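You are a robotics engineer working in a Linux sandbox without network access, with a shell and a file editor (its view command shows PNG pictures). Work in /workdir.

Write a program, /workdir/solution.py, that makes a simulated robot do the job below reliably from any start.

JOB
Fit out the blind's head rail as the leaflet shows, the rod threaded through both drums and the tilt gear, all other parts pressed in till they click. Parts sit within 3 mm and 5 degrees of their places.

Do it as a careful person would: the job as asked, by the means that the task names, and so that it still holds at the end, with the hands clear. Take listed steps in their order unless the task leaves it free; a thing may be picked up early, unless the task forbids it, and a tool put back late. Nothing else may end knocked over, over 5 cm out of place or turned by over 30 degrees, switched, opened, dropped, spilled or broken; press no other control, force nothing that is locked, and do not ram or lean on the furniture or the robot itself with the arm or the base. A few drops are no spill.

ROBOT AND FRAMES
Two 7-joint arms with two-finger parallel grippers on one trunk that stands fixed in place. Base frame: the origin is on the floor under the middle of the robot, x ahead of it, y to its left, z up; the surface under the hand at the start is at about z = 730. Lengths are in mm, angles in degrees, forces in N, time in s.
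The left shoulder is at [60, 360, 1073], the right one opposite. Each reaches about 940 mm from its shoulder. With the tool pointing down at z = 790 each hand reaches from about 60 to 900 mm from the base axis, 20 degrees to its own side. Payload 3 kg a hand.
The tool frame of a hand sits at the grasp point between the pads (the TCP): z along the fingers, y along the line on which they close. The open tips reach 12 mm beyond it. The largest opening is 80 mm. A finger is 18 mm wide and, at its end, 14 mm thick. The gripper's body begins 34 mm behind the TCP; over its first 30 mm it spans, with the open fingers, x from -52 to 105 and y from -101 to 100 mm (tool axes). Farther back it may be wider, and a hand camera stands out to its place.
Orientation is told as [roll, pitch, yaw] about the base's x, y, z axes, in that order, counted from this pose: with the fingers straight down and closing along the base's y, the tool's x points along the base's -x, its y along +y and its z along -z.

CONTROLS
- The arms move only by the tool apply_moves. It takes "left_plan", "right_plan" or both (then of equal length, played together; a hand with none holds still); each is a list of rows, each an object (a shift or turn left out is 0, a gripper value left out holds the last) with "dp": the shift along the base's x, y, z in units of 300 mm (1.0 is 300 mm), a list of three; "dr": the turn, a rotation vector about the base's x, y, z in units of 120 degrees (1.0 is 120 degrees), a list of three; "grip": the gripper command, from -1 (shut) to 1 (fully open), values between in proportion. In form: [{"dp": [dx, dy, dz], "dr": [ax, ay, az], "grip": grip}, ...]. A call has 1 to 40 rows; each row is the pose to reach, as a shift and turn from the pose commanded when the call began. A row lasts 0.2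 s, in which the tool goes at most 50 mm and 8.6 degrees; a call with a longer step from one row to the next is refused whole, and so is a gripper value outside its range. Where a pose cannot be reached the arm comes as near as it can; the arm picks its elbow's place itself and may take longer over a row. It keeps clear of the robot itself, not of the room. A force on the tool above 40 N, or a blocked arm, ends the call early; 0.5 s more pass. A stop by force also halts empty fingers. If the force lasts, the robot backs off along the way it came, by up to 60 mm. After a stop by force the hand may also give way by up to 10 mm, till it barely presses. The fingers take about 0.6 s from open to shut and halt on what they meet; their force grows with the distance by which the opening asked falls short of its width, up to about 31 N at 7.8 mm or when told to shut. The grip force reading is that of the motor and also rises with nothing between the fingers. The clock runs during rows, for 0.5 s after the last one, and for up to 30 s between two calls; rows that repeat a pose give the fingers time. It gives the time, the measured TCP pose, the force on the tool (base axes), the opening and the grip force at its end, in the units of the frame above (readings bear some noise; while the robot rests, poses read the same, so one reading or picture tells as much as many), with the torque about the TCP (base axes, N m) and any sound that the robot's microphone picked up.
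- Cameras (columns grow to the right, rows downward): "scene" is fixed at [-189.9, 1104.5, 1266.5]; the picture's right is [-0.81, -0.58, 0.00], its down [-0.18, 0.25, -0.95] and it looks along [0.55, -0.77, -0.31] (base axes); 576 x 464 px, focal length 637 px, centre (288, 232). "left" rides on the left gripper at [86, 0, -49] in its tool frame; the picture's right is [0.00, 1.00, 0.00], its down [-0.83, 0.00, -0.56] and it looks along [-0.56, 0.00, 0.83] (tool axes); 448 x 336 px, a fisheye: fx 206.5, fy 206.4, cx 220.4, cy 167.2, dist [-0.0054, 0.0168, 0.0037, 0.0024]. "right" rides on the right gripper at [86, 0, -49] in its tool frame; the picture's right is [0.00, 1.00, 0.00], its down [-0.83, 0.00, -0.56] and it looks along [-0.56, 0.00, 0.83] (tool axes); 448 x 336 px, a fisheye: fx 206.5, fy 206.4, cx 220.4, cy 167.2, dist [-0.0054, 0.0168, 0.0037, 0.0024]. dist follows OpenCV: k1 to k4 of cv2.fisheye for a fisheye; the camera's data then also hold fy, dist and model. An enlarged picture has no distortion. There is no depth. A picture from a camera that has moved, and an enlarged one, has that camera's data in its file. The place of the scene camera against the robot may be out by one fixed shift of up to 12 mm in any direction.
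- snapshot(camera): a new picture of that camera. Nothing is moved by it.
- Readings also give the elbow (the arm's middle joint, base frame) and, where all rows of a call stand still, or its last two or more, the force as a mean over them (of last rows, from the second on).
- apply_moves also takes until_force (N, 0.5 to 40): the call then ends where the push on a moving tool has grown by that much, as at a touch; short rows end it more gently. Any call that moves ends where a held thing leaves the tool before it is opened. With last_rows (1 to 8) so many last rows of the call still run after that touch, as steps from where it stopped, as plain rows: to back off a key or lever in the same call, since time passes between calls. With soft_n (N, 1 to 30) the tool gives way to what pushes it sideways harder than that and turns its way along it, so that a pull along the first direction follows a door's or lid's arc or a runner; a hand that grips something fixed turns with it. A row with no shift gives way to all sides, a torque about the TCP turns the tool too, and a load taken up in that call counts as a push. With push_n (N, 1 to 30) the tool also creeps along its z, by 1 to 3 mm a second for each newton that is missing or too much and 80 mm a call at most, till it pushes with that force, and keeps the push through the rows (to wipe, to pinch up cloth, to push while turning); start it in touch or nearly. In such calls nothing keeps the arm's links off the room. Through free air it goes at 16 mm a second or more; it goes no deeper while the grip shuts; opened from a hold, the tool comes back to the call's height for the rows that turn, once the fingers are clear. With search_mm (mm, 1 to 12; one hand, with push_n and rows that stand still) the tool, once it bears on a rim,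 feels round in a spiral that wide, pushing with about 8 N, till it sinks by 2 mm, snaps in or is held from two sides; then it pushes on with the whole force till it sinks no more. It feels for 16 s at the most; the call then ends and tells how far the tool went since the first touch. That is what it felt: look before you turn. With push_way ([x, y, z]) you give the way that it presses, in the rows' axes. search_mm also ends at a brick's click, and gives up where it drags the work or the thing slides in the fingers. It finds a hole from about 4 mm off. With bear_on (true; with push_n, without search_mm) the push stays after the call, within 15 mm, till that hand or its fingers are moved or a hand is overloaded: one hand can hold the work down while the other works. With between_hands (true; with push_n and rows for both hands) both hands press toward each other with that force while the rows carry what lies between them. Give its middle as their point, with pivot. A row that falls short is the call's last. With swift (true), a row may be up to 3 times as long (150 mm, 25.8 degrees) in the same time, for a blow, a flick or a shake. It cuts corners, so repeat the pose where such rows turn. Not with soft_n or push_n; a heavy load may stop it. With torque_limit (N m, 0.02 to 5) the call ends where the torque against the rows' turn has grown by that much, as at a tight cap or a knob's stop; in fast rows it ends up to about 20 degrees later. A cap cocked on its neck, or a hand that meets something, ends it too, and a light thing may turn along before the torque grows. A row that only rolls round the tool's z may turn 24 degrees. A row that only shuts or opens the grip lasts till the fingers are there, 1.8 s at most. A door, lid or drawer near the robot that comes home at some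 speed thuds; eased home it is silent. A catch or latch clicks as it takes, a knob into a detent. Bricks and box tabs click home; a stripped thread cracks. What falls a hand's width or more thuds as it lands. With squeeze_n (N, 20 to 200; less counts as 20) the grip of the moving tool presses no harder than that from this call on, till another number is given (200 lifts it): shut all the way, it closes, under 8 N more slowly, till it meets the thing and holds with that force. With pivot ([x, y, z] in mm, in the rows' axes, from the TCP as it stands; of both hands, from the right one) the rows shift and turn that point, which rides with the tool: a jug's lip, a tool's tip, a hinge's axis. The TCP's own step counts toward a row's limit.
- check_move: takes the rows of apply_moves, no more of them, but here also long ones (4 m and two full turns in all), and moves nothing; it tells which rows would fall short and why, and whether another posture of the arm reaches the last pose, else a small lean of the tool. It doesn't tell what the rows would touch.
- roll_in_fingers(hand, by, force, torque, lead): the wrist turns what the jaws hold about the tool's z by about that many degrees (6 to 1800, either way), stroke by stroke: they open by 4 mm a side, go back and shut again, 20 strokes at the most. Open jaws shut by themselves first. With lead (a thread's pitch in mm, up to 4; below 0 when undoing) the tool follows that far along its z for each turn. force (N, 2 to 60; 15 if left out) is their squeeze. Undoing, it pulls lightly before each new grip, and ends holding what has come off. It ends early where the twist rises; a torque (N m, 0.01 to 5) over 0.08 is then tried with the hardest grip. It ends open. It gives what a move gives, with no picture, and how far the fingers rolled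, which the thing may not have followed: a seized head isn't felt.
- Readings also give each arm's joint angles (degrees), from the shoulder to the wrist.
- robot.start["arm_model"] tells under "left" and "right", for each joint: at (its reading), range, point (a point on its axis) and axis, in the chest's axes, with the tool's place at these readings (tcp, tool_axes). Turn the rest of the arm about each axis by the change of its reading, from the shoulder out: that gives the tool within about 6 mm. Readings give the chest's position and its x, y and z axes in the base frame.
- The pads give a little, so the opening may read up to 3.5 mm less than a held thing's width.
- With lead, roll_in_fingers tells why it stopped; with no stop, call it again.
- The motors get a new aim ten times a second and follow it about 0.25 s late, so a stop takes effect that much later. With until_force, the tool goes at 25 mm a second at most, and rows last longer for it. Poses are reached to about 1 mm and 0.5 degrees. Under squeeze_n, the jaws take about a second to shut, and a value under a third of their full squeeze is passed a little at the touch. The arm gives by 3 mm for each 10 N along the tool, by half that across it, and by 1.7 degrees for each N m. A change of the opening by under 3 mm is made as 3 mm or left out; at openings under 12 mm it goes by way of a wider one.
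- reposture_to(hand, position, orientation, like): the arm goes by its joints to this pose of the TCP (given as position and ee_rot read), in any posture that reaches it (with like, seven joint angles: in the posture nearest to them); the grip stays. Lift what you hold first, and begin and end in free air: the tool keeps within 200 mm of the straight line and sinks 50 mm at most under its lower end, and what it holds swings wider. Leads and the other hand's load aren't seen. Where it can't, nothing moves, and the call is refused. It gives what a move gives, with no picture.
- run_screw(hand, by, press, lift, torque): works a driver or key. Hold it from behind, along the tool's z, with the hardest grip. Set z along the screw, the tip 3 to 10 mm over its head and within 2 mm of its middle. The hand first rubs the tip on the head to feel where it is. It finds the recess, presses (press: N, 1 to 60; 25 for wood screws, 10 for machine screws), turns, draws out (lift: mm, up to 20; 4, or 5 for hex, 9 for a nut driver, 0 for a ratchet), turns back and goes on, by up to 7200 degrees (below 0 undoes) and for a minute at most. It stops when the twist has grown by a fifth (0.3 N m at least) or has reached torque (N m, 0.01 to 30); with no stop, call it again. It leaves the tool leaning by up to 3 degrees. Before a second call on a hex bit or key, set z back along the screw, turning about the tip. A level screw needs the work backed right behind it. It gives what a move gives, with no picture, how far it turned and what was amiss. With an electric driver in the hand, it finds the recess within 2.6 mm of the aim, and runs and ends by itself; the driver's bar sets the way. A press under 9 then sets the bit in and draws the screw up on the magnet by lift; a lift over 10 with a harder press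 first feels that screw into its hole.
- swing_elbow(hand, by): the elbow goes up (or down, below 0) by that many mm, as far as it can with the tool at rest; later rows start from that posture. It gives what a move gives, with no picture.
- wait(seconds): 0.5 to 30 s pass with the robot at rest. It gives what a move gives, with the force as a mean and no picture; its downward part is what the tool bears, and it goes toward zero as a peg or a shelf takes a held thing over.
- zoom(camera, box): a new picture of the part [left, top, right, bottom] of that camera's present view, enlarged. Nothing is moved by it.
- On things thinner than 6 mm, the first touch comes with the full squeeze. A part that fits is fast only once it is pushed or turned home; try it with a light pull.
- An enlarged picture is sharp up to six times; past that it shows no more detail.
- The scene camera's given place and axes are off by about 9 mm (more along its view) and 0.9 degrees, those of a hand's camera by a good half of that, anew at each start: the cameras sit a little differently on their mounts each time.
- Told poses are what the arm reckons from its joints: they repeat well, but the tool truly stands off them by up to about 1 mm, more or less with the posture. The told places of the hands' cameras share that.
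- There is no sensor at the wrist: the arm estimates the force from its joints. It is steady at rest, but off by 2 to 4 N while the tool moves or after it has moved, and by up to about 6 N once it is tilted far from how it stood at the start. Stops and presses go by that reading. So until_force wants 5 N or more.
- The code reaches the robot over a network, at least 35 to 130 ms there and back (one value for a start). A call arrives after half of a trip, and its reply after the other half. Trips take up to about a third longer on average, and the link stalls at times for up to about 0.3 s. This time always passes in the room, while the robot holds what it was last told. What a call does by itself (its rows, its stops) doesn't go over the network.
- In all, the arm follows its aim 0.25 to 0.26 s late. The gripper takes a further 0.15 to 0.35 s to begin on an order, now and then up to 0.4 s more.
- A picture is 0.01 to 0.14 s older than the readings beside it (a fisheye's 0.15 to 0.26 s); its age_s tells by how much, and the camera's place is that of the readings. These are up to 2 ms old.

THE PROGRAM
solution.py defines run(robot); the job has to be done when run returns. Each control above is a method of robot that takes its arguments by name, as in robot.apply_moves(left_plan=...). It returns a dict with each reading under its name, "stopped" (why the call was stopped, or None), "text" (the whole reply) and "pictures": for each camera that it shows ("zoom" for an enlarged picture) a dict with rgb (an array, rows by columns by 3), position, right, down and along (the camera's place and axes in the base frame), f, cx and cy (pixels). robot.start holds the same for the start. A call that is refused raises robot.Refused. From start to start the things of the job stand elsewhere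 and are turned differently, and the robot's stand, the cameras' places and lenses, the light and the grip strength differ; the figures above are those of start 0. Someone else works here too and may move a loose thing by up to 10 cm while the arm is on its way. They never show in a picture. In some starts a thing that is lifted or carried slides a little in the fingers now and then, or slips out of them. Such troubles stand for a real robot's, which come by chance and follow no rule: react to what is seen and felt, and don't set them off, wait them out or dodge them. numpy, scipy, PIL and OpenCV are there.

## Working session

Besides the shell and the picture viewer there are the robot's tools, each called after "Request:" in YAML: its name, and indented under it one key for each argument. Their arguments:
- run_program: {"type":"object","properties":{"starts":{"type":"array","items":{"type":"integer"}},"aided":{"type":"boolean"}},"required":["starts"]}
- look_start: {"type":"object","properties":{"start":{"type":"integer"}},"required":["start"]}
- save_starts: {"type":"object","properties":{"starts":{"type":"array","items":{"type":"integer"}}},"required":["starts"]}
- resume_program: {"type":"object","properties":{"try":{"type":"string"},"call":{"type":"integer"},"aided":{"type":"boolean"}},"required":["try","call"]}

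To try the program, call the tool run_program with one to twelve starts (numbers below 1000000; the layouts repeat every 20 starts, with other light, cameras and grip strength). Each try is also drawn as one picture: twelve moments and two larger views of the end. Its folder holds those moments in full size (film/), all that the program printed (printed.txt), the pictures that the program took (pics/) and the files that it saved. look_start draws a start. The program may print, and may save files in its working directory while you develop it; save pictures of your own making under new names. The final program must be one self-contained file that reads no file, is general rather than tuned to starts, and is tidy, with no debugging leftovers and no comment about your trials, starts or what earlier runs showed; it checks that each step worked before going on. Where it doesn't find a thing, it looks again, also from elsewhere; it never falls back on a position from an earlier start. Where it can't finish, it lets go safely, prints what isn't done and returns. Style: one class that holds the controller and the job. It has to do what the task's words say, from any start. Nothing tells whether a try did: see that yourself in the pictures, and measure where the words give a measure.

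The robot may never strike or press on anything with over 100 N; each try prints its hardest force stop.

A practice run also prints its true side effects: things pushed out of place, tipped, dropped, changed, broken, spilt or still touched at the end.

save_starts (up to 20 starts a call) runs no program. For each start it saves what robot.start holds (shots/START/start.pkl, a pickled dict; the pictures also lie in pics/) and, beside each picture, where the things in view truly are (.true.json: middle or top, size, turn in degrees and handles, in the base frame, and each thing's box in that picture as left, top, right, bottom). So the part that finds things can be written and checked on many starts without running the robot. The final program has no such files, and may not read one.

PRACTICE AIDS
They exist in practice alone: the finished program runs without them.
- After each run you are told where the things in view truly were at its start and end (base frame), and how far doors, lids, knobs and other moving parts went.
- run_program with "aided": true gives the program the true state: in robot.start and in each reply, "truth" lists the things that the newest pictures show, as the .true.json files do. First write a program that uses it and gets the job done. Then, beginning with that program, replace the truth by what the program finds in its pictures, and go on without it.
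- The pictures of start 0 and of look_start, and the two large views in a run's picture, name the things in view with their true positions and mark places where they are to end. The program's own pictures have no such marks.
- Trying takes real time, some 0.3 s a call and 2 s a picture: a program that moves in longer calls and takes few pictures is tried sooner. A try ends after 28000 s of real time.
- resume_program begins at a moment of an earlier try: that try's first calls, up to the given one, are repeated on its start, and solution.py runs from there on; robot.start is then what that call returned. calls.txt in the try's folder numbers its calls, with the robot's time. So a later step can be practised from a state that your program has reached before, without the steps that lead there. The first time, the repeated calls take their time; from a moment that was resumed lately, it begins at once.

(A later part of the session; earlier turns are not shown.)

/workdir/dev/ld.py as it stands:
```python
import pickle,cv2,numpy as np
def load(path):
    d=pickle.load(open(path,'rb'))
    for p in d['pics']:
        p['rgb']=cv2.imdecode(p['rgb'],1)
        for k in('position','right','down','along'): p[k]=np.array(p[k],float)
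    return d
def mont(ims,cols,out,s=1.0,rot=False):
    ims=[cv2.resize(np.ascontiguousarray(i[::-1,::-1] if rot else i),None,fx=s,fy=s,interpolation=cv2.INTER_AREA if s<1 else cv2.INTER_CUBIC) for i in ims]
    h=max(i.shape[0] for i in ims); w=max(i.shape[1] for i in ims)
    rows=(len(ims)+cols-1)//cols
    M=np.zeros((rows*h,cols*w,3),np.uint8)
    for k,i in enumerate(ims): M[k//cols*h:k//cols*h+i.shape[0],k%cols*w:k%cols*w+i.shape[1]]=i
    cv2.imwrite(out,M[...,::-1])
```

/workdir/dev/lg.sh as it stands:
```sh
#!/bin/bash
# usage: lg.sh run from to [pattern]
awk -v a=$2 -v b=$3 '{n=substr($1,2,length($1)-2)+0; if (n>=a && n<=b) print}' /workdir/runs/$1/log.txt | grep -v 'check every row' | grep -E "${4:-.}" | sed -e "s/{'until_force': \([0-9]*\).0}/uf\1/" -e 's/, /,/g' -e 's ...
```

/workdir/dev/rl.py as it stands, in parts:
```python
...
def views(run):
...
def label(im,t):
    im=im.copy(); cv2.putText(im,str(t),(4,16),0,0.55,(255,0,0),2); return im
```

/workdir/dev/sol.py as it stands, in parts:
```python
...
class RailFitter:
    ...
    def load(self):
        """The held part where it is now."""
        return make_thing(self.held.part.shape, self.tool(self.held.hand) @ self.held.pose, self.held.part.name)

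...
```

Request:
run_program:
  starts: [1,2,0,7]

```text
start 1: the program ran to its end; ended at 8 s after 7 calls; force stops 1, the hardest at 40 N; side effects: none; picture: runs/012_start1/film.png
truly, at the start (base frame, mm): tape drum middle [498.0, -118.0, 766.0], turned -90.0 degrees; tape drum middle [498.0, -203.0, 766.0], turned -90.0 degrees; tilt rod middle [591.0, 17.0, 769.0], turned -90.0 degrees; cord lock middle [416.0, -216.0, 756.0], turned -59.0 degrees; end plug middle [580.0, 357.0, 773.0], turned -90.0 degrees; drum cradle middle [541.0, 441.0, 760.0], turned 10.0 degrees; end plug middle [580.0, -323.0, 773.0], turned -90.0 degrees; drum cradle middle [478.0, 112.0, 769.0], turned -99.0 degrees; tilt gear middle [569.0, 303.0, 773.0], turned 47.0 degrees; centre brace middle [498.0, 37.0, 773.0], turned -90.0 degrees; teal work board middle [470.0, 17.0, 751.0], turned -90.0 degrees; head rail middle [390.0, 147.0, 768.0], turned -90.0 degrees; leaflet middle [850.0, 87.0, 863.0], turned -92.0 degrees
truly, at the end (base frame, mm): tape drum middle [498.0, -118.0, 766.0], turned -90.0 degrees; tape drum middle [498.0, -203.0, 766.0], turned -90.0 degrees; tilt rod middle [591.0, 17.0, 769.0], turned -90.0 degrees; cord lock middle [416.0, -216.0, 756.0], turned -59.0 degrees; end plug middle [580.0, 357.0, 773.0], turned -90.0 degrees; drum cradle middle [541.0, 441.0, 760.0], turned 10.0 degrees; end plug middle [580.0, -323.0, 773.0], turned -90.0 degrees; drum cradle middle [478.0, 112.0, 769.0], turned -99.0 degrees; tilt gear middle [569.0, 303.0, 773.0], turned 47.0 degrees; centre brace middle [498.0, 37.0, 773.0], turned -90.0 degrees
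Stopped: the right hand was stopped: stopped in row 9 (right hand): the force on the tool passed its limit at 40 N (the readings are from after the stop); the commanded pose is now the measured one
Not done: cord lock, tilt gear, end plug, drum cradle, drum cradle, tape drum, tape drum, tilt rod, centre brace, end plug

start 2: the program ran to its end; ended at 691 s after 434 calls; force stops 0; side effects: none; picture: runs/012_start2/film.png
truly, at the start (base frame, mm): tape drum middle [448.0, -218.0, 766.0], turned -90.0 degrees; tape drum middle [448.0, -303.0, 766.0], turned -90.0 degrees; tilt rod middle [541.0, -83.0, 769.0], turned -90.0 degrees; cord lock middle [372.0, -337.0, 756.0], turned 174.0 degrees; end plug middle [530.0, 257.0, 773.0], turned -90.0 degrees; drum cradle middle [474.0, 102.0, 769.0], turned -103.0 degrees; end plug middle [530.0, -423.0, 773.0], turned -90.0 degrees; drum cradle middle [433.0, 186.0, 769.0], turned -167.0 degrees; tilt gear middle [609.0, 249.0, 755.0], turned 90.0 degrees; centre brace middle [448.0, -63.0, 773.0], turned -90.0 degrees; leaflet middle [741.0, -148.0, 863.0], turned -95.0 degrees; teal work board middle [420.0, -83.0, 751.0], turned -90.0 degrees
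truly, at the end (base frame, mm): tape drum middle [340.0, 105.0, 777.0], turned 90.0 degrees; tape drum middle [341.0, -86.0, 782.0], turned -90.0 degrees; tilt rod middle [340.0, -3.0, 779.0], turned -90.0 degrees; cord lock middle [341.0, -166.0, 770.0], turned 90.0 degrees; end plug middle [339.0, 228.0, 776.0], turned -89.0 degrees; drum cradle middle [341.0, -86.0, 781.0], turned -90.0 degrees; end plug middle [526.0, -429.0, 773.0], turned -90.0 degrees; drum cradle middle [340.0, 104.0, 776.0], turned -90.0 degrees; tilt gear middle [339.0, 189.0, 777.0], turned 90.0 degrees; centre brace middle [340.0, 9.0, 782.0], turned -90.0 degrees
end plug: it does not go into the rail
end plug: it does not go into the rail
end plug: it does not go into the rail
end plug: it does not go into the rail
end plug: it does not go into the rail
end plug: it does not go into the rail
end plug: it does not go into the rail
Stopped: the end plug could not be fitted
Not done: end plug

start 0: the program ran to its end; ended at 8 s after 8 calls; force stops 2, the hardest at 58 N; side effects: none; picture: runs/012_start0/film.png
truly, at the start (base frame, mm): tape drum middle [448.0, -68.0, 766.0], turned -90.0 degrees; tape drum middle [448.0, -153.0, 766.0], turned -90.0 degrees; tilt rod middle [541.0, 67.0, 769.0], turned -90.0 degrees; cord lock middle [409.0, -4.0, 756.0], turned -178.0 degrees; end plug middle [530.0, 407.0, 773.0], turned -90.0 degrees; drum cradle middle [512.0, 461.0, 769.0], turned 104.0 degrees; end plug middle [530.0, -273.0, 773.0], turned -90.0 degrees; drum cradle middle [448.0, 172.0, 769.0], turned -90.0 degrees; tilt gear middle [605.0, 361.0, 755.0], turned -136.0 degrees; centre brace middle [448.0, 87.0, 773.0], turned -90.0 degrees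; teal work board middle [420.0, 67.0, 751.0], turned -90.0 degrees; head rail middle [340.0, 197.0, 768.0], turned -90.0 degrees; leaflet middle [788.0, 76.0, 863.0], turned -86.0 degrees
truly, at the end (base frame, mm): tape drum middle [448.0, -68.0, 766.0], turned -90.0 degrees; tape drum middle [448.0, -153.0, 766.0], turned -90.0 degrees; tilt rod middle [541.0, 67.0, 769.0], turned -90.0 degrees; cord lock middle [409.0, -4.0, 756.0], turned -178.0 degrees; end plug middle [530.0, 407.0, 773.0], turned -90.0 degrees; drum cradle middle [512.0, 461.0, 769.0], turned 104.0 degrees; end plug middle [530.0, -273.0, 773.0], turned -90.0 degrees; drum cradle middle [448.0, 172.0, 769.0], turned -90.0 degrees; tilt gear middle [605.0, 361.0, 755.0], turned -136.0 degrees; centre brace middle [448.0, 87.0, 773.0], turned -90.0 degrees; head rail middle [340.0, 197.0, 768.0], turned -90.0 degrees
Stopped: the right hand was stopped: stopped in row 8 (right hand): the force on the tool passed its limit at 40 N (the readings are from after the stop); the commanded pose is now the measured one
Not done: cord lock, tilt gear, end plug, drum cradle, drum cradle, tape drum, tape drum, tilt rod, centre brace, end plug

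start 7: the program ran to its end; ended at 597 s after 337 calls; force stops 0; side effects: none; picture: runs/012_start7/film.png
truly, at the start (base frame, mm): tape drum middle [548.0, -268.0, 766.0], turned -90.0 degrees; tape drum middle [548.0, -353.0, 766.0], turned -90.0 degrees; tilt rod middle [641.0, -133.0, 769.0], turned -90.0 degrees; cord lock middle [464.0, -369.0, 756.0], turned 124.0 degrees; end plug middle [630.0, 207.0, 773.0], turned -90.0 degrees; drum cradle middle [596.0, 289.0, 762.0], turned -47.0 degrees; end plug middle [630.0, -473.0, 773.0], turned -90.0 degrees; drum cradle middle [519.0, -33.0, 769.0], turned -175.0 degrees; tilt gear middle [715.0, 80.0, 747.0], turned 94.0 degrees; centre brace middle [548.0, -113.0, 773.0], turned -90.0 degrees; head rail middle [440.0, -3.0, 768.0], turned -90.0 degrees; teal work board middle [520.0, -133.0, 751.0], turned -90.0 degrees
truly, at the end (base frame, mm): tape drum middle [440.0, 94.0, 773.0], turned -90.0 degrees; tape drum middle [439.0, -97.0, 773.0], turned -90.0 degrees; tilt rod middle [440.0, -1.0, 773.0], turned -90.0 degrees; cord lock middle [439.0, -177.0, 759.0], turned 90.0 degrees; end plug middle [440.0, 217.0, 776.0], turned -90.0 degrees; drum cradle middle [440.0, 93.0, 773.0], turned -90.0 degrees; end plug middle [439.0, -221.0, 776.0], turned -90.0 degrees; drum cradle middle [439.0, -97.0, 773.0], turned 90.0 degrees; tilt gear middle [440.0, 178.0, 776.0], turned 90.0 degrees; centre brace middle [440.0, -2.0, 776.0], turned -90.0 degrees
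tilt rod: it does not go home
tilt rod: it does not go home
tilt rod: it does not go home
The head rail is fitted out.
```

```bash
cd /workdir; cat runs/012_start1/log.txt | cut -c1-260; cat runs/012_start0/log.txt | cut -c1-260; cat runs/012_start0/calls.txt | cut -c1-200; tail -1 runs/012_start2/log.txt runs/012_start7/log.txt 2>/dev/null || (tail -n1 runs/012_start2/log.txt; tail -n1 runs/012_start7/log.txt)
```

```text
[1]   t1.6 L n5 p[488.3, 219.5, 1053.0] r[0.2, 24.2, 0.0] F[-2.2, -1.0, 2.7] o80.0   
[1]   t1.6 R n5 p[488.5, -180.2, 1053.4] r[0.1, 23.9, 0.1] F[-0.8, -2.6, 0.1] o80.0   
[3] best_fit -> (<[491.5, 219.3, 1054.5] [-0.1, -155.8, -0.3]>, 0.81) 0.0s
[4] best_fit -> (<[485.3, -180.4, 1056.9] [0.1, -156.1, -0.1]>, 0.76) 0.1s
[6]   t5.3 R n9 p[402.5, -499.2, 1049.5] r[0.5, 1.1, 0.1] F[1.8, 2.1, -1.1] o80.0   stopped in row 9 (right hand): force passed its limit at 40 N (the readings are from after the stop); the comm
[6] calibrate RAISED the right hand was stopped: stopped in row 9 (right hand): the force on the tool passed its limit at 40 N (the readings are from after the stop); the commanded pose is now the measured one
[6] PRINT Stopped: the right hand was stopped: stopped in row 9 (right hand): the force on the tool passed its limit at 40 N (the readings are from after the stop); the commanded pose is now the measured one
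[7]   t7.5 L n8 p[400.0, 509.4, 1050.4] r[-0.1, 0.2, -0.2] F[-1.3, -1.1, 1.4] o80.0   
[7] PRINT Not done: cord lock, tilt gear, end plug, drum cradle, drum cradle, tape drum, tape drum, tilt rod, centre brace, end plug
[7] real 15 sim 7.5
[1]   t1.8 L n6 p[488.4, 219.7, 1053.4] r[0.0, 24.3, -0.1] F[-0.1, 2.1, -2.7] o80.0   
[1]   t1.8 R n6 p[488.0, -180.4, 1053.3] r[-0.2, 24.1, 0.1] F[-1.3, -2.5, -2.6] o80.0   
[3] best_fit -> (<[485.4, 216.2, 1051.5] [-0.1, -155.7, -0.0]>, 0.80) 0.1s
[4] best_fit -> (<[485.7, -178.2, 1055.8] [0.2, -155.9, 0.3]>, 0.84) 0.0s
[6]   t4.9 R n9 p[417.0, -449.0, 1050.6] r[0.8, 4.2, 0.7] F[0.9, 3.3, -3.4] o80.0   stopped in row 8 (right hand): force passed its limit at 40 N (the readings are from after the stop); the comm
[6] calibrate RAISED the right hand was stopped: stopped in row 8 (right hand): the force on the tool passed its limit at 40 N (the readings are from after the stop); the commanded pose is now the measured one
[6] PRINT Stopped: the right hand was stopped: stopped in row 8 (right hand): the force on the tool passed its limit at 40 N (the readings are from after the stop); the commanded pose is now the measured one
[7]   t7.3 L n8 p[399.7, 509.9, 1050.0] r[-0.3, 0.1, -0.1] F[1.1, 0.3, -0.3] o80.0   
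[8]   t8.4 R n3 p[415.0, -449.8, 1049.1] r[-0.3, 4.0, 2.2] F[3.1, 4.9, -1.8] o80.0   stopped in row 2 (right hand): force passed its limit at 58 N (the readings are from after the stop); the comm
[8] PRINT Not done: cord lock, tilt gear, end plug, drum cradle, drum cradle, tape drum, tape drum, tilt rod, centre brace, end plug
[8] real 15 sim 8.4
1 1.8 s apply_moves
2 1.9 s snapshot
3 2.0 s snapshot
4 2.4 s snapshot
5 2.6 s snapshot
6 4.9 s apply_moves
7 7.3 s apply_moves
8 8.4 s apply_moves
[434] real 1197 sim 690.7
[337] real 1051 sim 596.7
```

View /workdir/runs/012_start0/film.png

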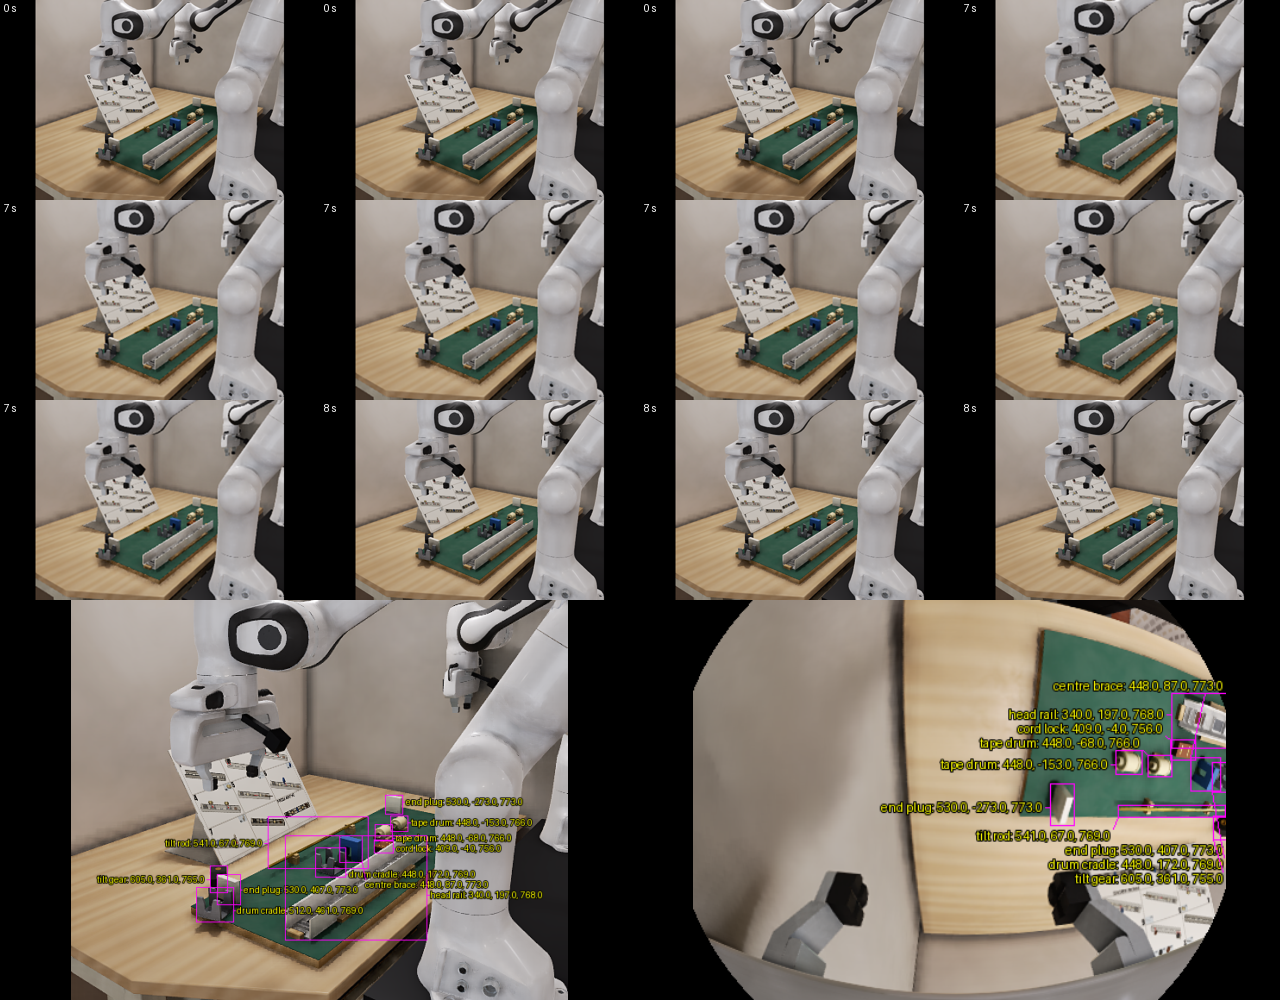

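```bash
cd /workdir && ls shots | head -30 | tr '\n' ' '; python3 - <<'E'
import json,glob,pickle,numpy as np
for s in range(20):
    T={}
    for f in glob.glob(f'shots/{s}/pics/*.true.json'):
        d=json.load(open(f))
        for t in (d if isinstance(d,list) else d.get('things',[])):
            T[t['name']]=t
    st=pickle.load(open(f'shots/{s}/start.pkl','rb'))
    b=T.get('teal work board')
    print(s,b and (b.get('middle'),b.get('turn')),st['left_position'],st['right_position'],st['right_elbow'],np.round(st['pictures']['scene']['position']))
E
```

```text
0 1 10 11 12 13 14 15 16 17 18 19 2 3 4 5 6 7 8 9 0 (None, None) [492.9, 416.3, 1026.6] [543.5, -119.2, 1033.8] [139.1, -320.9, 1387.9] [-190. 1104. 1266.]
1 (None, None) [572.0, 372.0, 1020.1] [587.9, -164.3, 1049.5] [157.2, -325.9, 1383.0] [  43. 1194. 1237.]
2 (None, None) [616.9, 242.6, 1059.5] [575.5, -352.7, 1027.1] [127.9, -359.1, 1392.1] [ 116.  722. 1117.]
3 (None, None) [479.2, 247.9, 1002.3] [644.4, -166.4, 1015.9] [212.0, -315.2, 1358.0] [ 296.  864. 1265.]
4 (None, None) [616.0, 105.8, 1047.1] [512.5, -361.4, 1024.6] [68.9, -358.9, 1399.0] [  94.  572. 1237.]
5 (None, None) [436.0, 270.8, 1078.4] [602.9, -169.5, 1039.5] [171.1, -324.0, 1378.0] [ 215.  821. 1285.]
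6 (None, None) [585.4, 203.2, 1051.7] [528.2, -159.7, 1016.0] [121.2, -333.0, 1393.0] [ 240.  828. 1276.]
7 (None, None) [478.5, 79.9, 1022.8] [477.3, -300.5, 1025.5] [37.0, -354.0, 1399.1] [ -85.  910. 1432.]
8 (None, None) [637.6, 252.4, 1068.2] [585.0, -243.5, 1015.1] [150.9, -341.2, 1386.0] [-100.  902. 1401.]
9 (None, None) [570.2, 293.2, 1060.3] [575.8, -202.3, 1088.9] [126.8, -338.0, 1392.1] [  89.  847. 1069.]
10 (None, None) [649.9, 218.3, 1005.7] [461.0, -231.9, 1014.3] [39.1, -352.0, 1399.1] [  68.  674. 1121.]
11 None [540.2, 415.1, 1061.9] [672.8, -190.5, 1058.5] [220.9, -321.0, 1355.0] [ 150.  824. 1255.]
12 (None, None) [530.0, 241.1, 1087.2] [603.7, -242.1, 1020.2] [164.8, -339.0, 1382.2] [ 294.  815. 1081.]
13 (None, None) [592.3, 351.9, 1048.4] [534.5, -196.1, 1095.4] [89.9, -344.9, 1398.0] [ 157.  866. 1077.]
14 (None, None) [516.5, 200.7, 992.4] [475.9, -228.6, 1091.8] [25.0, -353.9, 1398.0] [ 173.  863. 1058.]
15 (None, None) [558.4, 215.1, 1018.8] [592.5, -188.7, 1030.8] [161.1, -328.9, 1382.0] [ 254.  758. 1119.]
16 (None, None) [513.7, 325.2, 1035.8] [489.9, -177.4, 1035.1] [75.1, -346.2, 1398.9] [ -70.  774. 1058.]
17 (None, None) [559.3, 220.7, 1022.0] [593.7, -232.6, 1046.0] [149.2, -339.1, 1387.0] [ 141.  -33. 1736.]
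18 (None, None) [516.5, 345.9, 1042.2] [657.1, -147.2, 1077.7] [213.2, -312.1, 1358.0] [ -71. 1102. 1221.]
19 (None, None) [471.7, 209.9, 999.4] [505.5, -120.2, 1020.3] [113.9, -329.0, 1394.0] [ 148.  817. 1243.]
```

```bash
cd /workdir && W=230 dev/lg.sh 012_start2 0 500 'STEP|PRINT|misfit|sight_rod|reposture|RAISED|snap' | head -70
```

```text
[23] STEP lock -175
[58] t99.3 R n20 p[339.4,-127.9,772.3] r[0.2,-0.1,-0.1] F[-0.1,-1.4,3.2] o29.2 {'until_force': 25.9} ['heard: snap'] stopped in row 15 (right hand): force changed by as much as was asked; the commanded pose now lies on the row'
[61] misfit -> 0.14 0.2s
[61] STEP gear 180
[75] t127.3 L n20 p[339.5,226.5,791.4] r[0.0,0.1,0.0] F[-1.5,-0.8,1.9] o33.7 {'until_force': 26.4} ['heard: snap'] stopped in row 11 (left hand): force changed by as much as was asked; the commanded pose now lies on the row's
[78] misfit -> 0.09 0.3s
[78] STEP plug 219
[91] t152.6 L n20 p[340.3,263.9,802.4] r[0.0,0.2,-89.7] F[-1.6,-0.8,5.9] o49.3 {'until_force': 16.7} ['heard: snap'] stopped in row 9 (left hand): force changed by as much as was asked; the commanded pose now lies on the row's 
[94] misfit -> 0.35 0.3s
[94] STEP cradle 95
[107] t176.3 L n20 p[346.5,141.3,774.7] r[0.2,-0.1,0.2] F[-1.6,-1.3,1.4] o45.6 {'until_force': 26.1} ['heard: snap'] stopped in row 12 (left hand): force changed by as much as was asked; the commanded pose now lies on the row's
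[110] misfit -> 0.42 0.3s
[110] STEP cradle -95
[112] reposture left [-24.2,-30.0,0.4,151.6,0.3,58.5,-24.2] None
[125] t206.2 L n20 p[345.9,-48.6,775.0] r[0.0,-0.3,-0.2] F[-0.6,-0.2,0.7] o45.6 {'until_force': 26.5} ['heard: snap'] stopped in row 13 (left hand): force changed by as much as was asked; the commanded pose now lies on the row's
[128] misfit -> 0.51 0.4s
[128] STEP drum 95
[145] misfit -> 0.16 0.4s
[145] STEP drum -95
[161] misfit -> 0.17 0.5s
[161] STEP rod 0
[173] sight_rod tip [2.12,-138.59,47.06] held <[-1.3,-28.1,5.5] [-127.2,127.3,-0.0]>
[178] sight_rod tip [-0.81,-143.14,0.32] held <[-0.5,-24.8,6.3] [-127.2,127.3,0.1]>
[184] sight_rod tip [0.44,44.97,-0.47] held <[-0.2,-19.9,7.1] [127.3,-127.2,0.1]>
[196] STEP brace 0
[198] reposture right [-24.1,-30.0,0.2,151.6,0.2,58.4,-23.9] None
[211] t370.2 R n20 p[339.0,48.2,796.3] r[-0.1,0.2,0.3] F[-0.3,0.0,2.2] o19.4 {'until_force': 26.7} ['heard: snap'] stopped in row 16 (right hand): force changed by as much as was asked; the commanded pose now lies on the row'
[214] misfit -> 0.12 0.5s
[214] STEP plug -219
[238] PRINT end plug: it does not go into the rail
[269] PRINT end plug: it does not go into the rail
[300] PRINT end plug: it does not go into the rail
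[309] reposture right [-24.3,-30.0,0.4,151.6,0.3,58.3,-24.1] None
[333] PRINT end plug: it does not go into the rail
[364] PRINT end plug: it does not go into the rail
[395] PRINT end plug: it does not go into the rail
[426] PRINT end plug: it does not go into the rail
[426] PRINT Stopped: the end plug could not be fitted
[434] PRINT Not done: end plug
```

```bash
cd /workdir && W=175 dev/lg.sh 012_start2 178 245
```

```text
[178] register -> <[1.4,0.9,0.2] [0.0,-0.0,-0.0]> 0.3s
[178] register -> <[1.8,3.6,0.3] [0.1,0.0,-0.1]> 0.3s
[178] rod_end -> -4.00 0.0s
[178] sight_rod tip [-0.81,-143.14,0.32] held <[-0.5,-24.8,6.3] [-127.2,127.3,0.1]>
[179] t302.1 R n5 p[338.9,-314.6,779.8] r[0.2,0.0,89.9] F[-0.4,0.3,0.6] o6.1 uf12 
[180] t304.2 R n8 p[339.4,-279.8,781.0] r[-0.2,0.0,90.0] F[-1.5,0.4,-1.1] o6.1 uf12 
[181] t307.2 L n12 p[525.1,248.0,887.0] r[-0.3,39.3,-0.4] F[-0.5,-1.1,-2.1] o79.6 
[182] t313.8 R n30 p[339.4,-136.9,780.0] r[-0.2,-0.1,90.0] F[1.1,-0.2,-0.1] o6.1 uf12 
[184] register -> <[0.7,-0.0,0.2] [0.0,-0.0,-0.1]> 0.4s
[184] register -> <[2.7,2.0,-0.3] [0.1,-0.1,0.1]> 0.4s
[184] rod_end -> -4.50 0.0s
[184] sight_rod tip [0.44,44.97,-0.47] held <[-0.2,-19.9,7.1] [127.3,-127.2,0.1]>
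[185] t316.7 R n5 p[339.0,-119.5,781.1] r[0.2,0.2,90.0] F[-0.5,-0.1,-0.4] o6.1 uf12 
[186] t318.9 R n8 p[339.8,-84.7,781.3] r[0.2,0.2,90.0] F[0.5,0.0,-0.3] o6.1 uf12 
[187] t321.7 L n11 p[400.2,509.3,1049.5] r[0.4,0.0,0.0] F[0.5,-1.9,0.4] o79.6 
[188] t323.0 R n2 p[339.8,-84.8,781.3] r[0.2,0.2,90.0] F[0.0,0.3,0.4] o15.3 
[189] t328.6 R n4 p[338.8,-203.5,781.3] r[-0.2,-0.1,90.0] F[-0.9,0.6,1.2] o15.3 uf12 
[190] t329.9 R n2 p[338.9,-203.5,781.3] r[-0.2,0.0,90.0] F[-0.8,0.8,0.9] o5.8 
[191] t334.9 R n22 p[339.5,-98.2,781.2] r[0.1,0.0,90.1] F[-0.5,0.9,0.2] o5.8 uf12 
[192] register -> <[0.8,-0.8,0.1] [0.0,0.0,-0.2]> 0.2s
[192] rod_end -> 14.50 0.0s
[193] t336.5 R n3 p[339.8,-105.5,781.2] r[0.1,0.0,90.1] F[-0.7,0.9,0.3] o5.8 uf12 
[194] register -> <[0.7,-1.1,0.1] [0.0,-0.0,-0.1]> 0.3s
[194] rod_end -> 0.50 0.0s
[195] t338.4 R n2 p[339.8,-105.4,781.2] r[0.1,0.0,90.1] F[-0.9,1.3,0.0] o15.0 
[196] t340.2 R n6 p[339.5,-105.6,835.2] r[0.1,-0.1,90.1] F[-0.1,1.1,-0.1] o15.0 
[196] STEP brace 0
[197] t343.4 R n13 p[399.5,-510.6,1050.8] r[0.1,-0.2,0.3] F[-1.2,1.9,-0.1] o15.0 
[198] reposture right [-24.1,-30.0,0.2,151.6,0.2,58.4,-23.9] None
[199] choose -> {hand=right grip={pose=<[0.0,0.0,45.0] [0.0,180.0,0.0]> width=20.00 cost=0.00} opening=34.00} 0.2s
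[200] t351.8 R n12 p[446.5,-62.9,848.0] r[-0.2,-0.2,0.2] F[0.2,0.4,1.0] o34.0 
[201] best_fit -> (<[447.9,-62.5,747.5] [0.1,-0.4,-0.0]>,0.96) 0.0s
[201] confirm -> None 0.2s
[202] t355.5 R n5 p[447.9,-63.0,792.9] r[0.1,0.4,0.2] F[-0.2,0.1,1.2] o34.0 uf12 
[203] t356.9 R n2 p[447.9,-63.1,793.1] r[0.1,0.4,0.2] F[-0.4,0.5,1.2] o19.4 
[204] t358.1 R n3 p[447.4,-62.8,862.4] r[0.1,0.4,0.2] F[0.2,0.1,0.6] o19.4 
[205] t360.1 R n7 p[339.9,46.6,864.0] r[0.1,-0.1,0.0] F[0.4,0.0,0.6] o19.4 
[206] register -> <[1.8,-0.5,-0.6] [-0.0,-0.1,-0.1]> 0.4s
[206] best_fit -> (<[341.0,45.5,818.3] [0.1,-0.1,-0.1]>,0.81) 0.0s
[206] best_fit -> (<[341.3,45.5,818.0] [0.1,-0.1,-0.2]>,0.81) 0.0s
[206] in hand brace moved by <[1.0,-1.2,-0.7] [0.0,-0.0,-0.1]>
[207] t361.6 R n2 p[338.6,48.3,850.1] r[0.0,-0.1,0.0] F[0.1,0.5,1.3] o19.4 
[208] t362.6 R n2 p[338.8,48.2,850.9] r[0.0,-0.1,0.0] F[-0.6,0.5,0.7] o19.4 
[209] t363.6 R n2 p[338.1,48.0,851.0] r[0.0,-0.1,0.5] F[-1.1,1.3,1.6] o19.4 
[210] t366.4 R n3 p[338.6,48.5,800.4] r[-0.1,0.2,0.3] F[1.4,1.4,0.3] o19.4 uf12 
[211] t370.2 R n20 p[339.0,48.2,796.3] r[-0.1,0.2,0.3] F[-0.3,0.0,2.2] o19.4 {'until_force': 26.7} ['heard: snap'] stopped in row 16 (right hand): force changed by as much as 
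[212] t371.4 R n2 p[337.5,48.6,796.2] r[-0.1,0.2,0.3] F[-0.2,-0.1,0.7] o27.2 
[213] t373.2 R n6 p[338.2,48.5,850.9] r[-0.1,0.2,0.3] F[0.1,0.5,0.4] o27.2 
[214] register -> <[1.2,-1.0,-0.1] [0.0,-0.0,-0.1]> 0.3s
[214] best_fit -> (<[339.5,47.2,751.0] [0.5,0.0,-0.0]>,0.88) 0.1s
[214] misfit -> 0.12 0.5s
[214] STEP plug -219
[215] choose -> {hand=right grip={pose=<[0.0,0.0,47.0] [0.0,180.0,0.0]> width=12.00 cost=0.00} opening=26.00} 0.1s
[216] t377.3 R n13 p[529.4,-422.2,850.1] r[-0.1,0.3,0.3] F[-0.2,1.4,0.1] o27.2 
[217] best_fit -> (<[529.6,-422.5,747.8] [0.1,-0.3,0.1]>,0.92) 0.0s
[217] confirm -> None 0.3s
[218] t381.1 R n5 p[529.2,-422.2,794.7] r[0.1,-0.2,-0.2] F[-0.2,0.6,1.5] o27.2 uf12 
[219] t382.4 R n2 p[529.1,-422.2,794.8] r[0.1,-0.2,-0.2] F[-0.2,0.6,1.7] o11.2 
[220] t383.6 R n3 p[529.7,-422.1,864.6] r[0.1,-0.2,-0.2] F[0.3,0.5,-0.5] o11.2 
[221] t386.2 R n10 p[339.0,-172.5,865.5] r[-0.2,0.0,0.0] F[-0.2,0.1,0.8] o11.2 
[222] register -> <[1.8,-0.8,-0.4] [-0.0,-0.0,-0.1]> 0.3s
[222] best_fit -> (<[340.1,-173.8,818.1] [-0.2,-0.0,-0.1]>,0.73) 0.0s
[222] best_fit -> (<[341.5,-173.9,817.3] [-0.3,-0.5,-0.1]>,0.82) 0.2s
[222] in hand plug moved by <[2.3,-1.2,-1.3] [-0.1,-0.5,-0.1]>
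[223] t388.2 R n2 p[337.7,-170.9,853.7] r[0.3,0.2,0.1] F[0.4,0.2,-0.2] o11.2 
[224] t389.1 R n2 p[337.7,-170.9,853.6] r[0.0,0.6,0.1] F[0.7,1.3,-1.2] o11.2 
[225] t390.1 R n2 p[337.3,-170.4,852.9] r[0.0,0.6,0.1] F[0.9,1.7,0.4] o11.2 
[226] t392.5 R n3 p[338.4,-170.2,820.5] r[0.2,0.5,0.1] F[2.6,1.9,0.7] o11.2 uf12 stopped in row 2 (right hand): force changed by as much as was asked; the commanded pose now l
[227] t394.1 R n5 p[335.9,-171.0,866.2] r[-0.1,0.3,0.7] F[-0.2,0.6,-0.2] o11.2 
[228] register -> <[1.8,2.6,0.6] [0.1,-0.0,-0.3]> 0.3s
[228] best_fit -> (<[338.7,-171.8,818.5] [-0.1,-0.2,0.2]>,0.81) 0.0s
[228] best_fit -> (<[338.0,-171.8,818.9] [-0.2,-0.3,0.2]>,0.79) 0.0s
[228] in hand plug moved by <[0.5,0.5,0.5] [0.0,-0.1,-0.4]>
[229] t395.7 R n2 p[336.9,-171.5,852.7] r[0.4,0.5,0.2] F[-0.3,0.0,-0.2] o11.2 
[230] t396.6 R n2 p[337.1,-171.2,852.8] r[-0.3,0.7,0.7] F[-0.5,0.3,0.2] o11.2 
[231] t397.6 R n2 p[336.9,-171.5,852.7] r[0.4,0.5,0.7] F[-0.5,0.7,0.4] o11.2 
[232] t399.9 R n3 p[338.3,-170.9,820.3] r[0.3,0.2,0.1] F[3.1,2.5,-0.4] o11.2 uf12 stopped in row 2 (right hand): force changed by as much as was asked; the commanded pose now 
[233] t401.6 R n5 p[336.3,-171.8,865.5] r[0.0,0.8,0.7] F[-0.3,1.2,-0.1] o11.2 
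[234] register -> <[1.5,-1.4,-0.5] [-0.0,-0.0,-0.0]> 0.3s
[234] best_fit -> (<[339.1,-172.9,817.5] [-0.1,0.2,0.2]>,0.82) 0.0s
[234] best_fit -> (<[337.4,-172.9,818.3] [-0.2,2.0,0.2]>,0.81) 0.0s
[234] in hand plug moved by <[0.3,-0.4,-0.3] [-0.1,-0.1,-0.0]>
[235] t403.1 R n2 p[336.5,-170.8,852.7] r[0.0,0.7,0.7] F[-0.2,0.1,0.6] o11.2 
[236] t404.1 R n2 p[336.4,-170.7,852.8] r[0.0,0.7,0.7] F[-0.3,0.0,0.5] o11.2 
[237] t405.0 R n2 p[336.6,-171.4,853.6] r[0.2,0.3,0.2] F[0.9,0.7,0.3] o11.2 
[238] t407.4 R n3 p[337.8,-170.9,820.1] r[0.2,0.0,0.1] F[1.4,2.6,2.0] o11.2 uf12 stopped in row 2 (right hand): force changed by as much as was asked; the commanded pose now l
[238] PRINT end plug: it does not go into the rail
[239] t408.4 R n2 p[337.8,-171.1,820.2] r[0.1,0.2,0.5] F[3.6,2.8,-1.6] o11.2 
[240] t411.4 R n11 p[525.0,-421.9,864.8] r[0.2,0.8,0.5] F[-0.4,0.7,-1.0] o11.2 
[241] t412.4 R n2 p[526.0,-421.2,866.9] r[0.2,0.8,0.6] F[0.0,0.8,-0.5] o11.2 
[242] t415.9 R n3 p[526.0,-421.7,799.6] r[-0.2,0.7,0.5] F[0.2,0.8,1.6] o11.2 uf12 
[243] t417.2 R n4 p[527.0,-420.9,795.0] r[0.0,0.2,0.5] F[0.1,0.4,0.9] o11.2 uf12 
[244] t418.6 R n2 p[527.0,-421.6,794.2] r[0.5,0.4,0.5] F[-0.7,0.8,1.0] o22.4 
[245] t420.4 R n6 p[527.0,-421.8,849.8] r[0.5,0.4,0.5] F[-0.2,-0.1,0.3] o22.4 
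[245] free_hand -> None 0.0s
```

View /workdir/runs/012_start2/film.png

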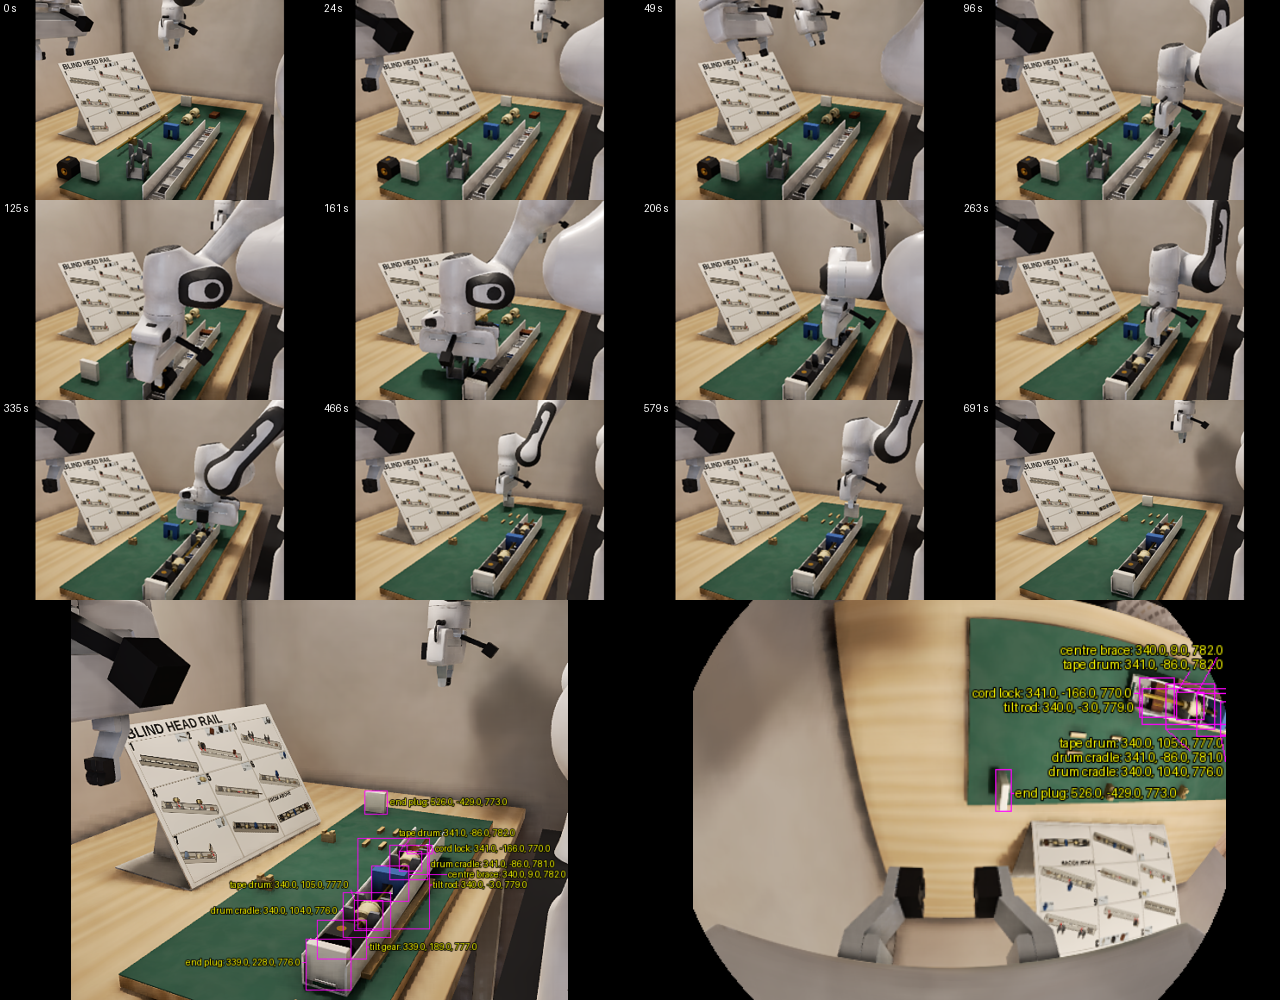

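```bash
cd /workdir/dev && W=150 ./lg.sh 012_start7 0 500 'STEP rod|STEP brace|rod_end|sight_rod|PRINT' ; cat > t9.py <<'E'
from rl import *
ims=[]
for run,ids in (('012_start2',(166,173,178,184,192,194,222,228)),):
    V,st,L=views(run)
    print([i for i in V if 160<i<230])
    for i in ids:
        if i in V: ims.append(label(cv2.resize(V[i].rgb,(400,400)),i))
mont(ims,4)
E
python3 t9.py; grep -n "def mont" -A12 ld.py
```

```text
[189] STEP rod 0
[194] rod_end -> 3.50 0.0s
[201] rod_end -> -5.00 0.0s
[201] sight_rod tip [0.95,-142.88,43.42] held <[-0.5,-23.8,8.9] [127.2,-127.2,0.0]>
[206] rod_end -> -4.50 0.0s
[206] sight_rod tip [0.78,-145.14,-0.47] held <[-0.8,-18.8,9.2] [127.3,-127.3,-0.1]>
[212] rod_end -> -1.00 0.0s
[212] sight_rod tip [1.37,48.11,-0.48] held <[-0.5,-16.8,9.9] [127.2,-127.1,0.1]>
[220] rod_end -> 15.00 0.0s
[222] rod_end -> -2.00 0.0s
[224] rod_end -> -1.00 0.0s
[226] rod_end -> -7.00 0.0s
[227] PRINT tilt rod: it does not go home
[235] rod_end -> 3.50 0.0s
[240] rod_end -> 14.50 0.0s
[242] rod_end -> -1.00 0.0s
[244] rod_end -> -15.50 0.0s
[246] rod_end -> 17.50 0.0s
[247] PRINT tilt rod: it does not go home
[255] rod_end -> -14.00 0.0s
[260] rod_end -> -2.50 0.0s
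[262] rod_end -> 17.00 0.0s
[264] rod_end -> -0.50 0.0s
[266] rod_end -> -14.50 0.0s
[267] PRINT tilt rod: it does not go home
[275] rod_end -> 2.50 0.0s
[280] rod_end -> -2.50 0.0s
[282] rod_end -> 1.50 0.0s
[284] STEP brace 0
[337] PRINT The head rail is fitted out.
[161, 163, 164, 166, 172, 173, 177, 178, 183, 184, 192, 194, 201, 206, 214, 217, 222, 228]
8:def mont(ims,cols,out,s=1.0,rot=False):
9-    ims=[cv2.resize(np.ascontiguousarray(i[::-1,::-1] if rot else i),None,fx=s,fy=s,interpolation=cv2.INTER_AREA if s<1 else cv2.INTER_CUBIC) for i in ims]
10-    h=max(i.shape[0] for i in ims); w=max(i.shape[1] for i in ims)
11-    rows=(len(ims)+cols-1)//cols
12-    M=np.zeros((rows*h,cols*w,3),np.uint8)
13-    for k,i in enumerate(ims): M[k//cols*h:k//cols*h+i.shape[0],k%cols*w:k%cols*w+i.shape[1]]=i
14-    cv2.imwrite(out,M[...,::-1])Traceback (most recent call last):
  File "/workdir/dev/t9.py", line 8, in <module>
    mont(ims,4)
    ~~~~^^^^^^^
TypeError: mont() missing 1 required positional argument: 'out'
```

```bash
cd /workdir/dev && cat > t9.py <<'E'
from rl import *
ims=[]
for run,ids in (('012_start2',(173,178,184,192,194)),('012_start7',(220,222,226,244))):
    V,st,L=views(run)
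    for i in ids:
        if i in V: ims.append(label(cv2.resize(V[i].rgb,(448,448)),i))
mont(ims,3,'out/a.png')
E
python3 t9.py
```

```text
(no output)
```

View /workdir/dev/out/a.png

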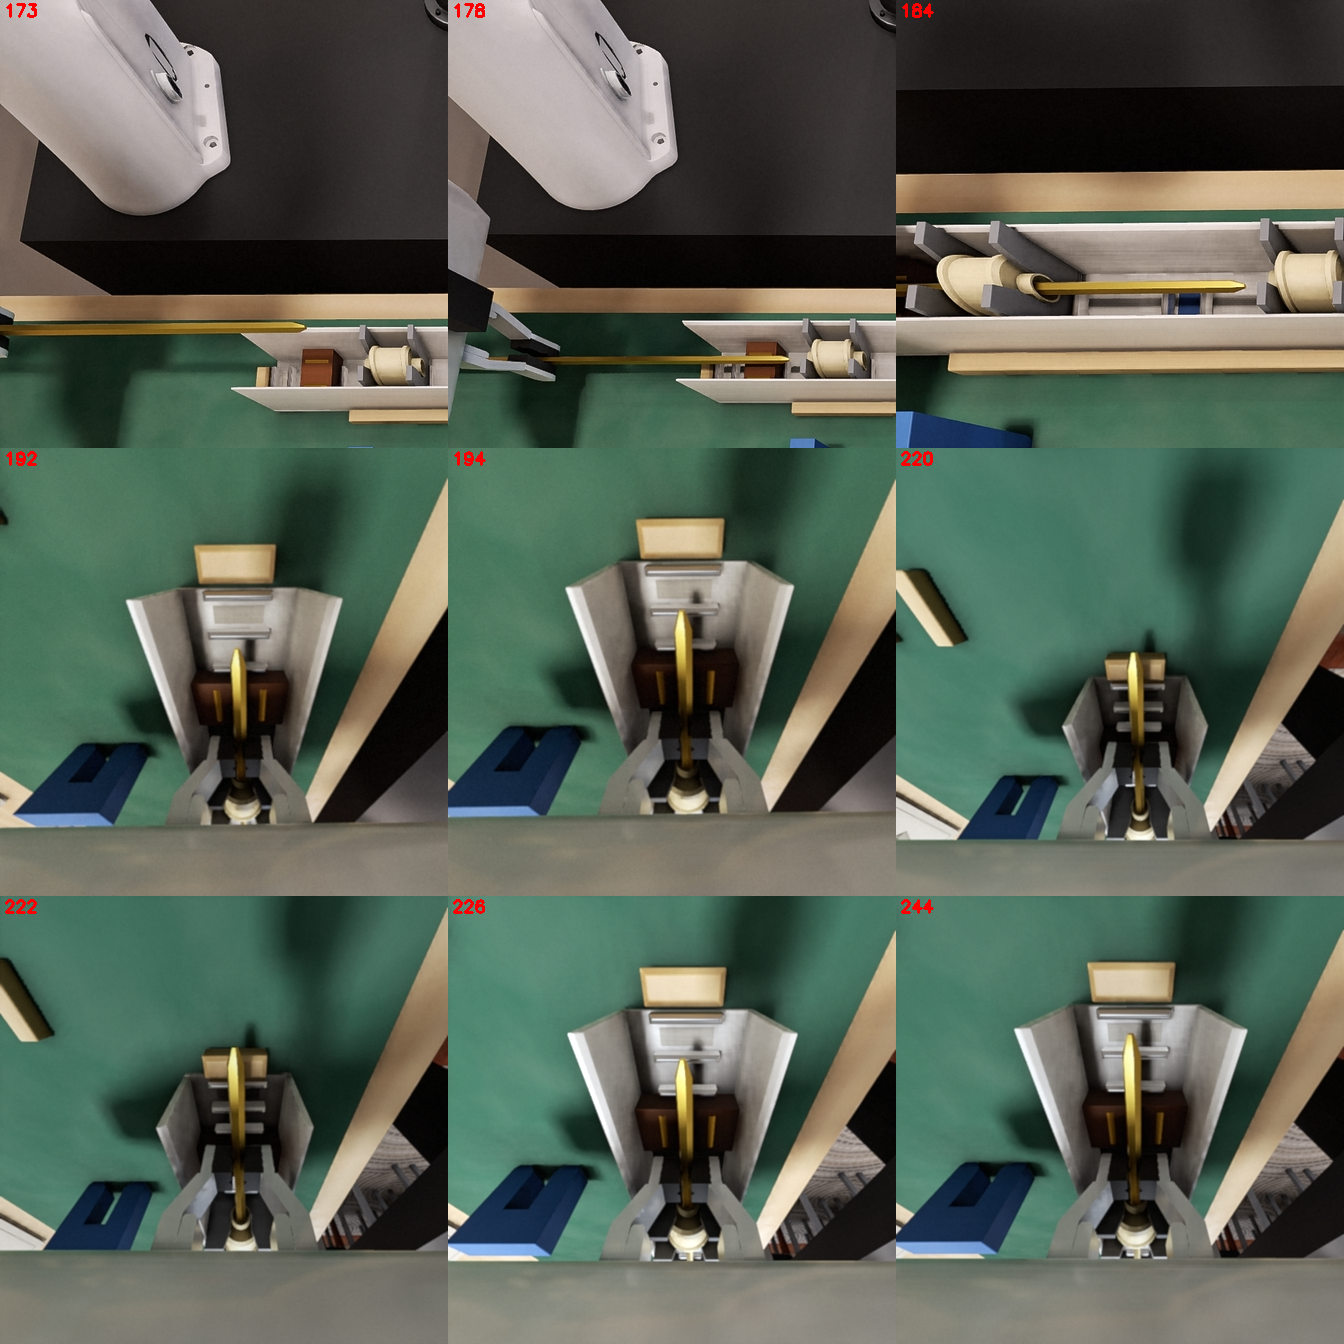

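```bash
cd /workdir && W=170 dev/lg.sh 012_start7 212 248 | grep -v register
```

```text
[212] rod_end -> -1.00 0.0s
[212] sight_rod tip [1.37,48.11,-0.48] held <[-0.5,-16.8,9.9] [127.2,-127.1,0.1]>
[213] t406.5 R n4 p[439.3,-166.3,784.3] r[0.0,0.2,90.1] F[0.4,-0.5,1.2] o5.9 uf12 
[214] t408.7 R n8 p[439.8,-132.1,783.7] r[0.3,0.0,90.0] F[-0.8,-1.0,1.0] o5.9 uf12 
[215] t411.9 L n13 p[399.4,509.7,1050.5] r[-0.3,-0.2,0.0] F[0.6,-0.6,-0.2] o79.8 
[216] t413.4 R n2 p[439.5,-132.4,783.7] r[0.3,0.0,90.0] F[0.5,-1.6,1.8] o15.1 
[217] t419.0 R n4 p[439.8,-251.8,781.0] r[0.1,0.2,89.8] F[0.4,2.3,2.8] o15.1 uf12 
[218] t420.4 R n2 p[439.7,-251.8,780.9] r[0.1,0.2,89.8] F[0.3,2.2,2.7] o5.9 
[219] t423.9 R n22 p[439.5,-191.9,780.6] r[0.0,0.3,89.6] F[0.2,-2.8,1.4] o5.9 uf12 stopped in row 14 (right hand): force changed by as much as was asked; the commanded po
[220] rod_end -> 15.00 0.0s
[221] t425.7 R n9 p[439.3,-191.6,780.6] r[0.2,0.4,89.6] F[0.6,-0.9,1.2] o5.9 uf12 stopped in row 3 (right hand): force changed by as much as was asked; the commanded pose
[222] rod_end -> -2.00 0.0s
[223] t427.5 R n9 p[439.3,-190.6,780.9] r[-0.3,0.3,90.1] F[-0.1,3.1,2.7] o5.9 uf12 stopped in row 3 (right hand): force changed by as much as was asked; the commanded pos
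[224] rod_end -> -1.00 0.0s
[225] t430.5 R n9 p[440.0,-154.7,781.3] r[0.1,0.0,90.1] F[1.1,-0.5,2.6] o5.9 uf12 
[226] rod_end -> -7.00 0.0s
[227] t432.3 R n3 p[440.2,-144.5,781.2] r[0.0,-0.3,89.7] F[-0.1,-1.9,1.8] o5.9 uf12 
[227] PRINT tilt rod: it does not go home
[228] t433.4 R n2 p[440.2,-144.5,781.2] r[-0.1,-0.3,89.7] F[-0.2,-2.1,1.9] o5.9 
[229] t434.6 R n2 p[440.2,-144.5,781.2] r[-0.1,-0.3,89.7] F[0.2,-2.0,1.8] o15.1 
[230] t436.4 R n6 p[440.2,-145.4,836.3] r[-0.1,-0.3,89.7] F[-0.5,1.4,2.1] o15.1 
[230] free_hand -> None 0.0s
[231] t439.7 R n13 p[418.1,-71.7,892.1] r[0.1,1.9,-0.2] F[1.6,1.0,-0.3] o79.8 
[234] t443.2 R n13 p[440.1,-141.0,835.8] r[0.0,-0.3,89.9] F[1.2,0.8,1.9] o30.2 
[235] rod_end -> 3.50 0.0s
[236] t446.1 R n2 p[439.9,-135.8,836.0] r[0.1,0.4,89.7] F[0.0,-0.6,0.8] o15.1 
[237] t449.5 R n5 p[439.6,-137.0,781.1] r[0.1,0.4,89.7] F[0.5,1.2,2.2] o15.1 uf12 
[238] t450.8 R n2 p[439.6,-137.0,781.1] r[0.1,0.4,89.7] F[0.8,1.2,2.2] o5.9 
[238] take_rod -> None 1.9s
[239] t452.2 R n4 p[439.6,-148.7,781.3] r[-0.3,0.3,89.7] F[0.0,1.1,2.0] o5.9 uf12 
[240] rod_end -> 14.50 0.0s
[241] t454.1 R n3 p[439.8,-155.9,781.0] r[0.0,0.1,89.8] F[-0.7,2.3,0.8] o5.9 uf12 
[242] rod_end -> -1.00 0.0s
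[243] t455.7 R n2 p[440.0,-154.2,780.9] r[0.3,-0.1,90.3] F[0.4,1.6,1.5] o5.9 uf12 
[244] rod_end -> -15.50 0.0s
[245] t457.9 R n5 p[439.7,-138.0,781.0] r[-0.1,-0.1,89.7] F[1.0,-1.7,1.6] o5.9 uf12 
[246] rod_end -> 17.50 0.0s
[247] t460.1 R n5 p[439.9,-156.0,781.1] r[-0.2,-0.1,90.2] F[0.4,1.6,0.8] o5.9 uf12 
[247] PRINT tilt rod: it does not go home
[248] t461.1 R n2 p[439.9,-155.9,781.0] r[-0.1,0.0,90.2] F[0.3,1.7,0.8] o5.9 
```

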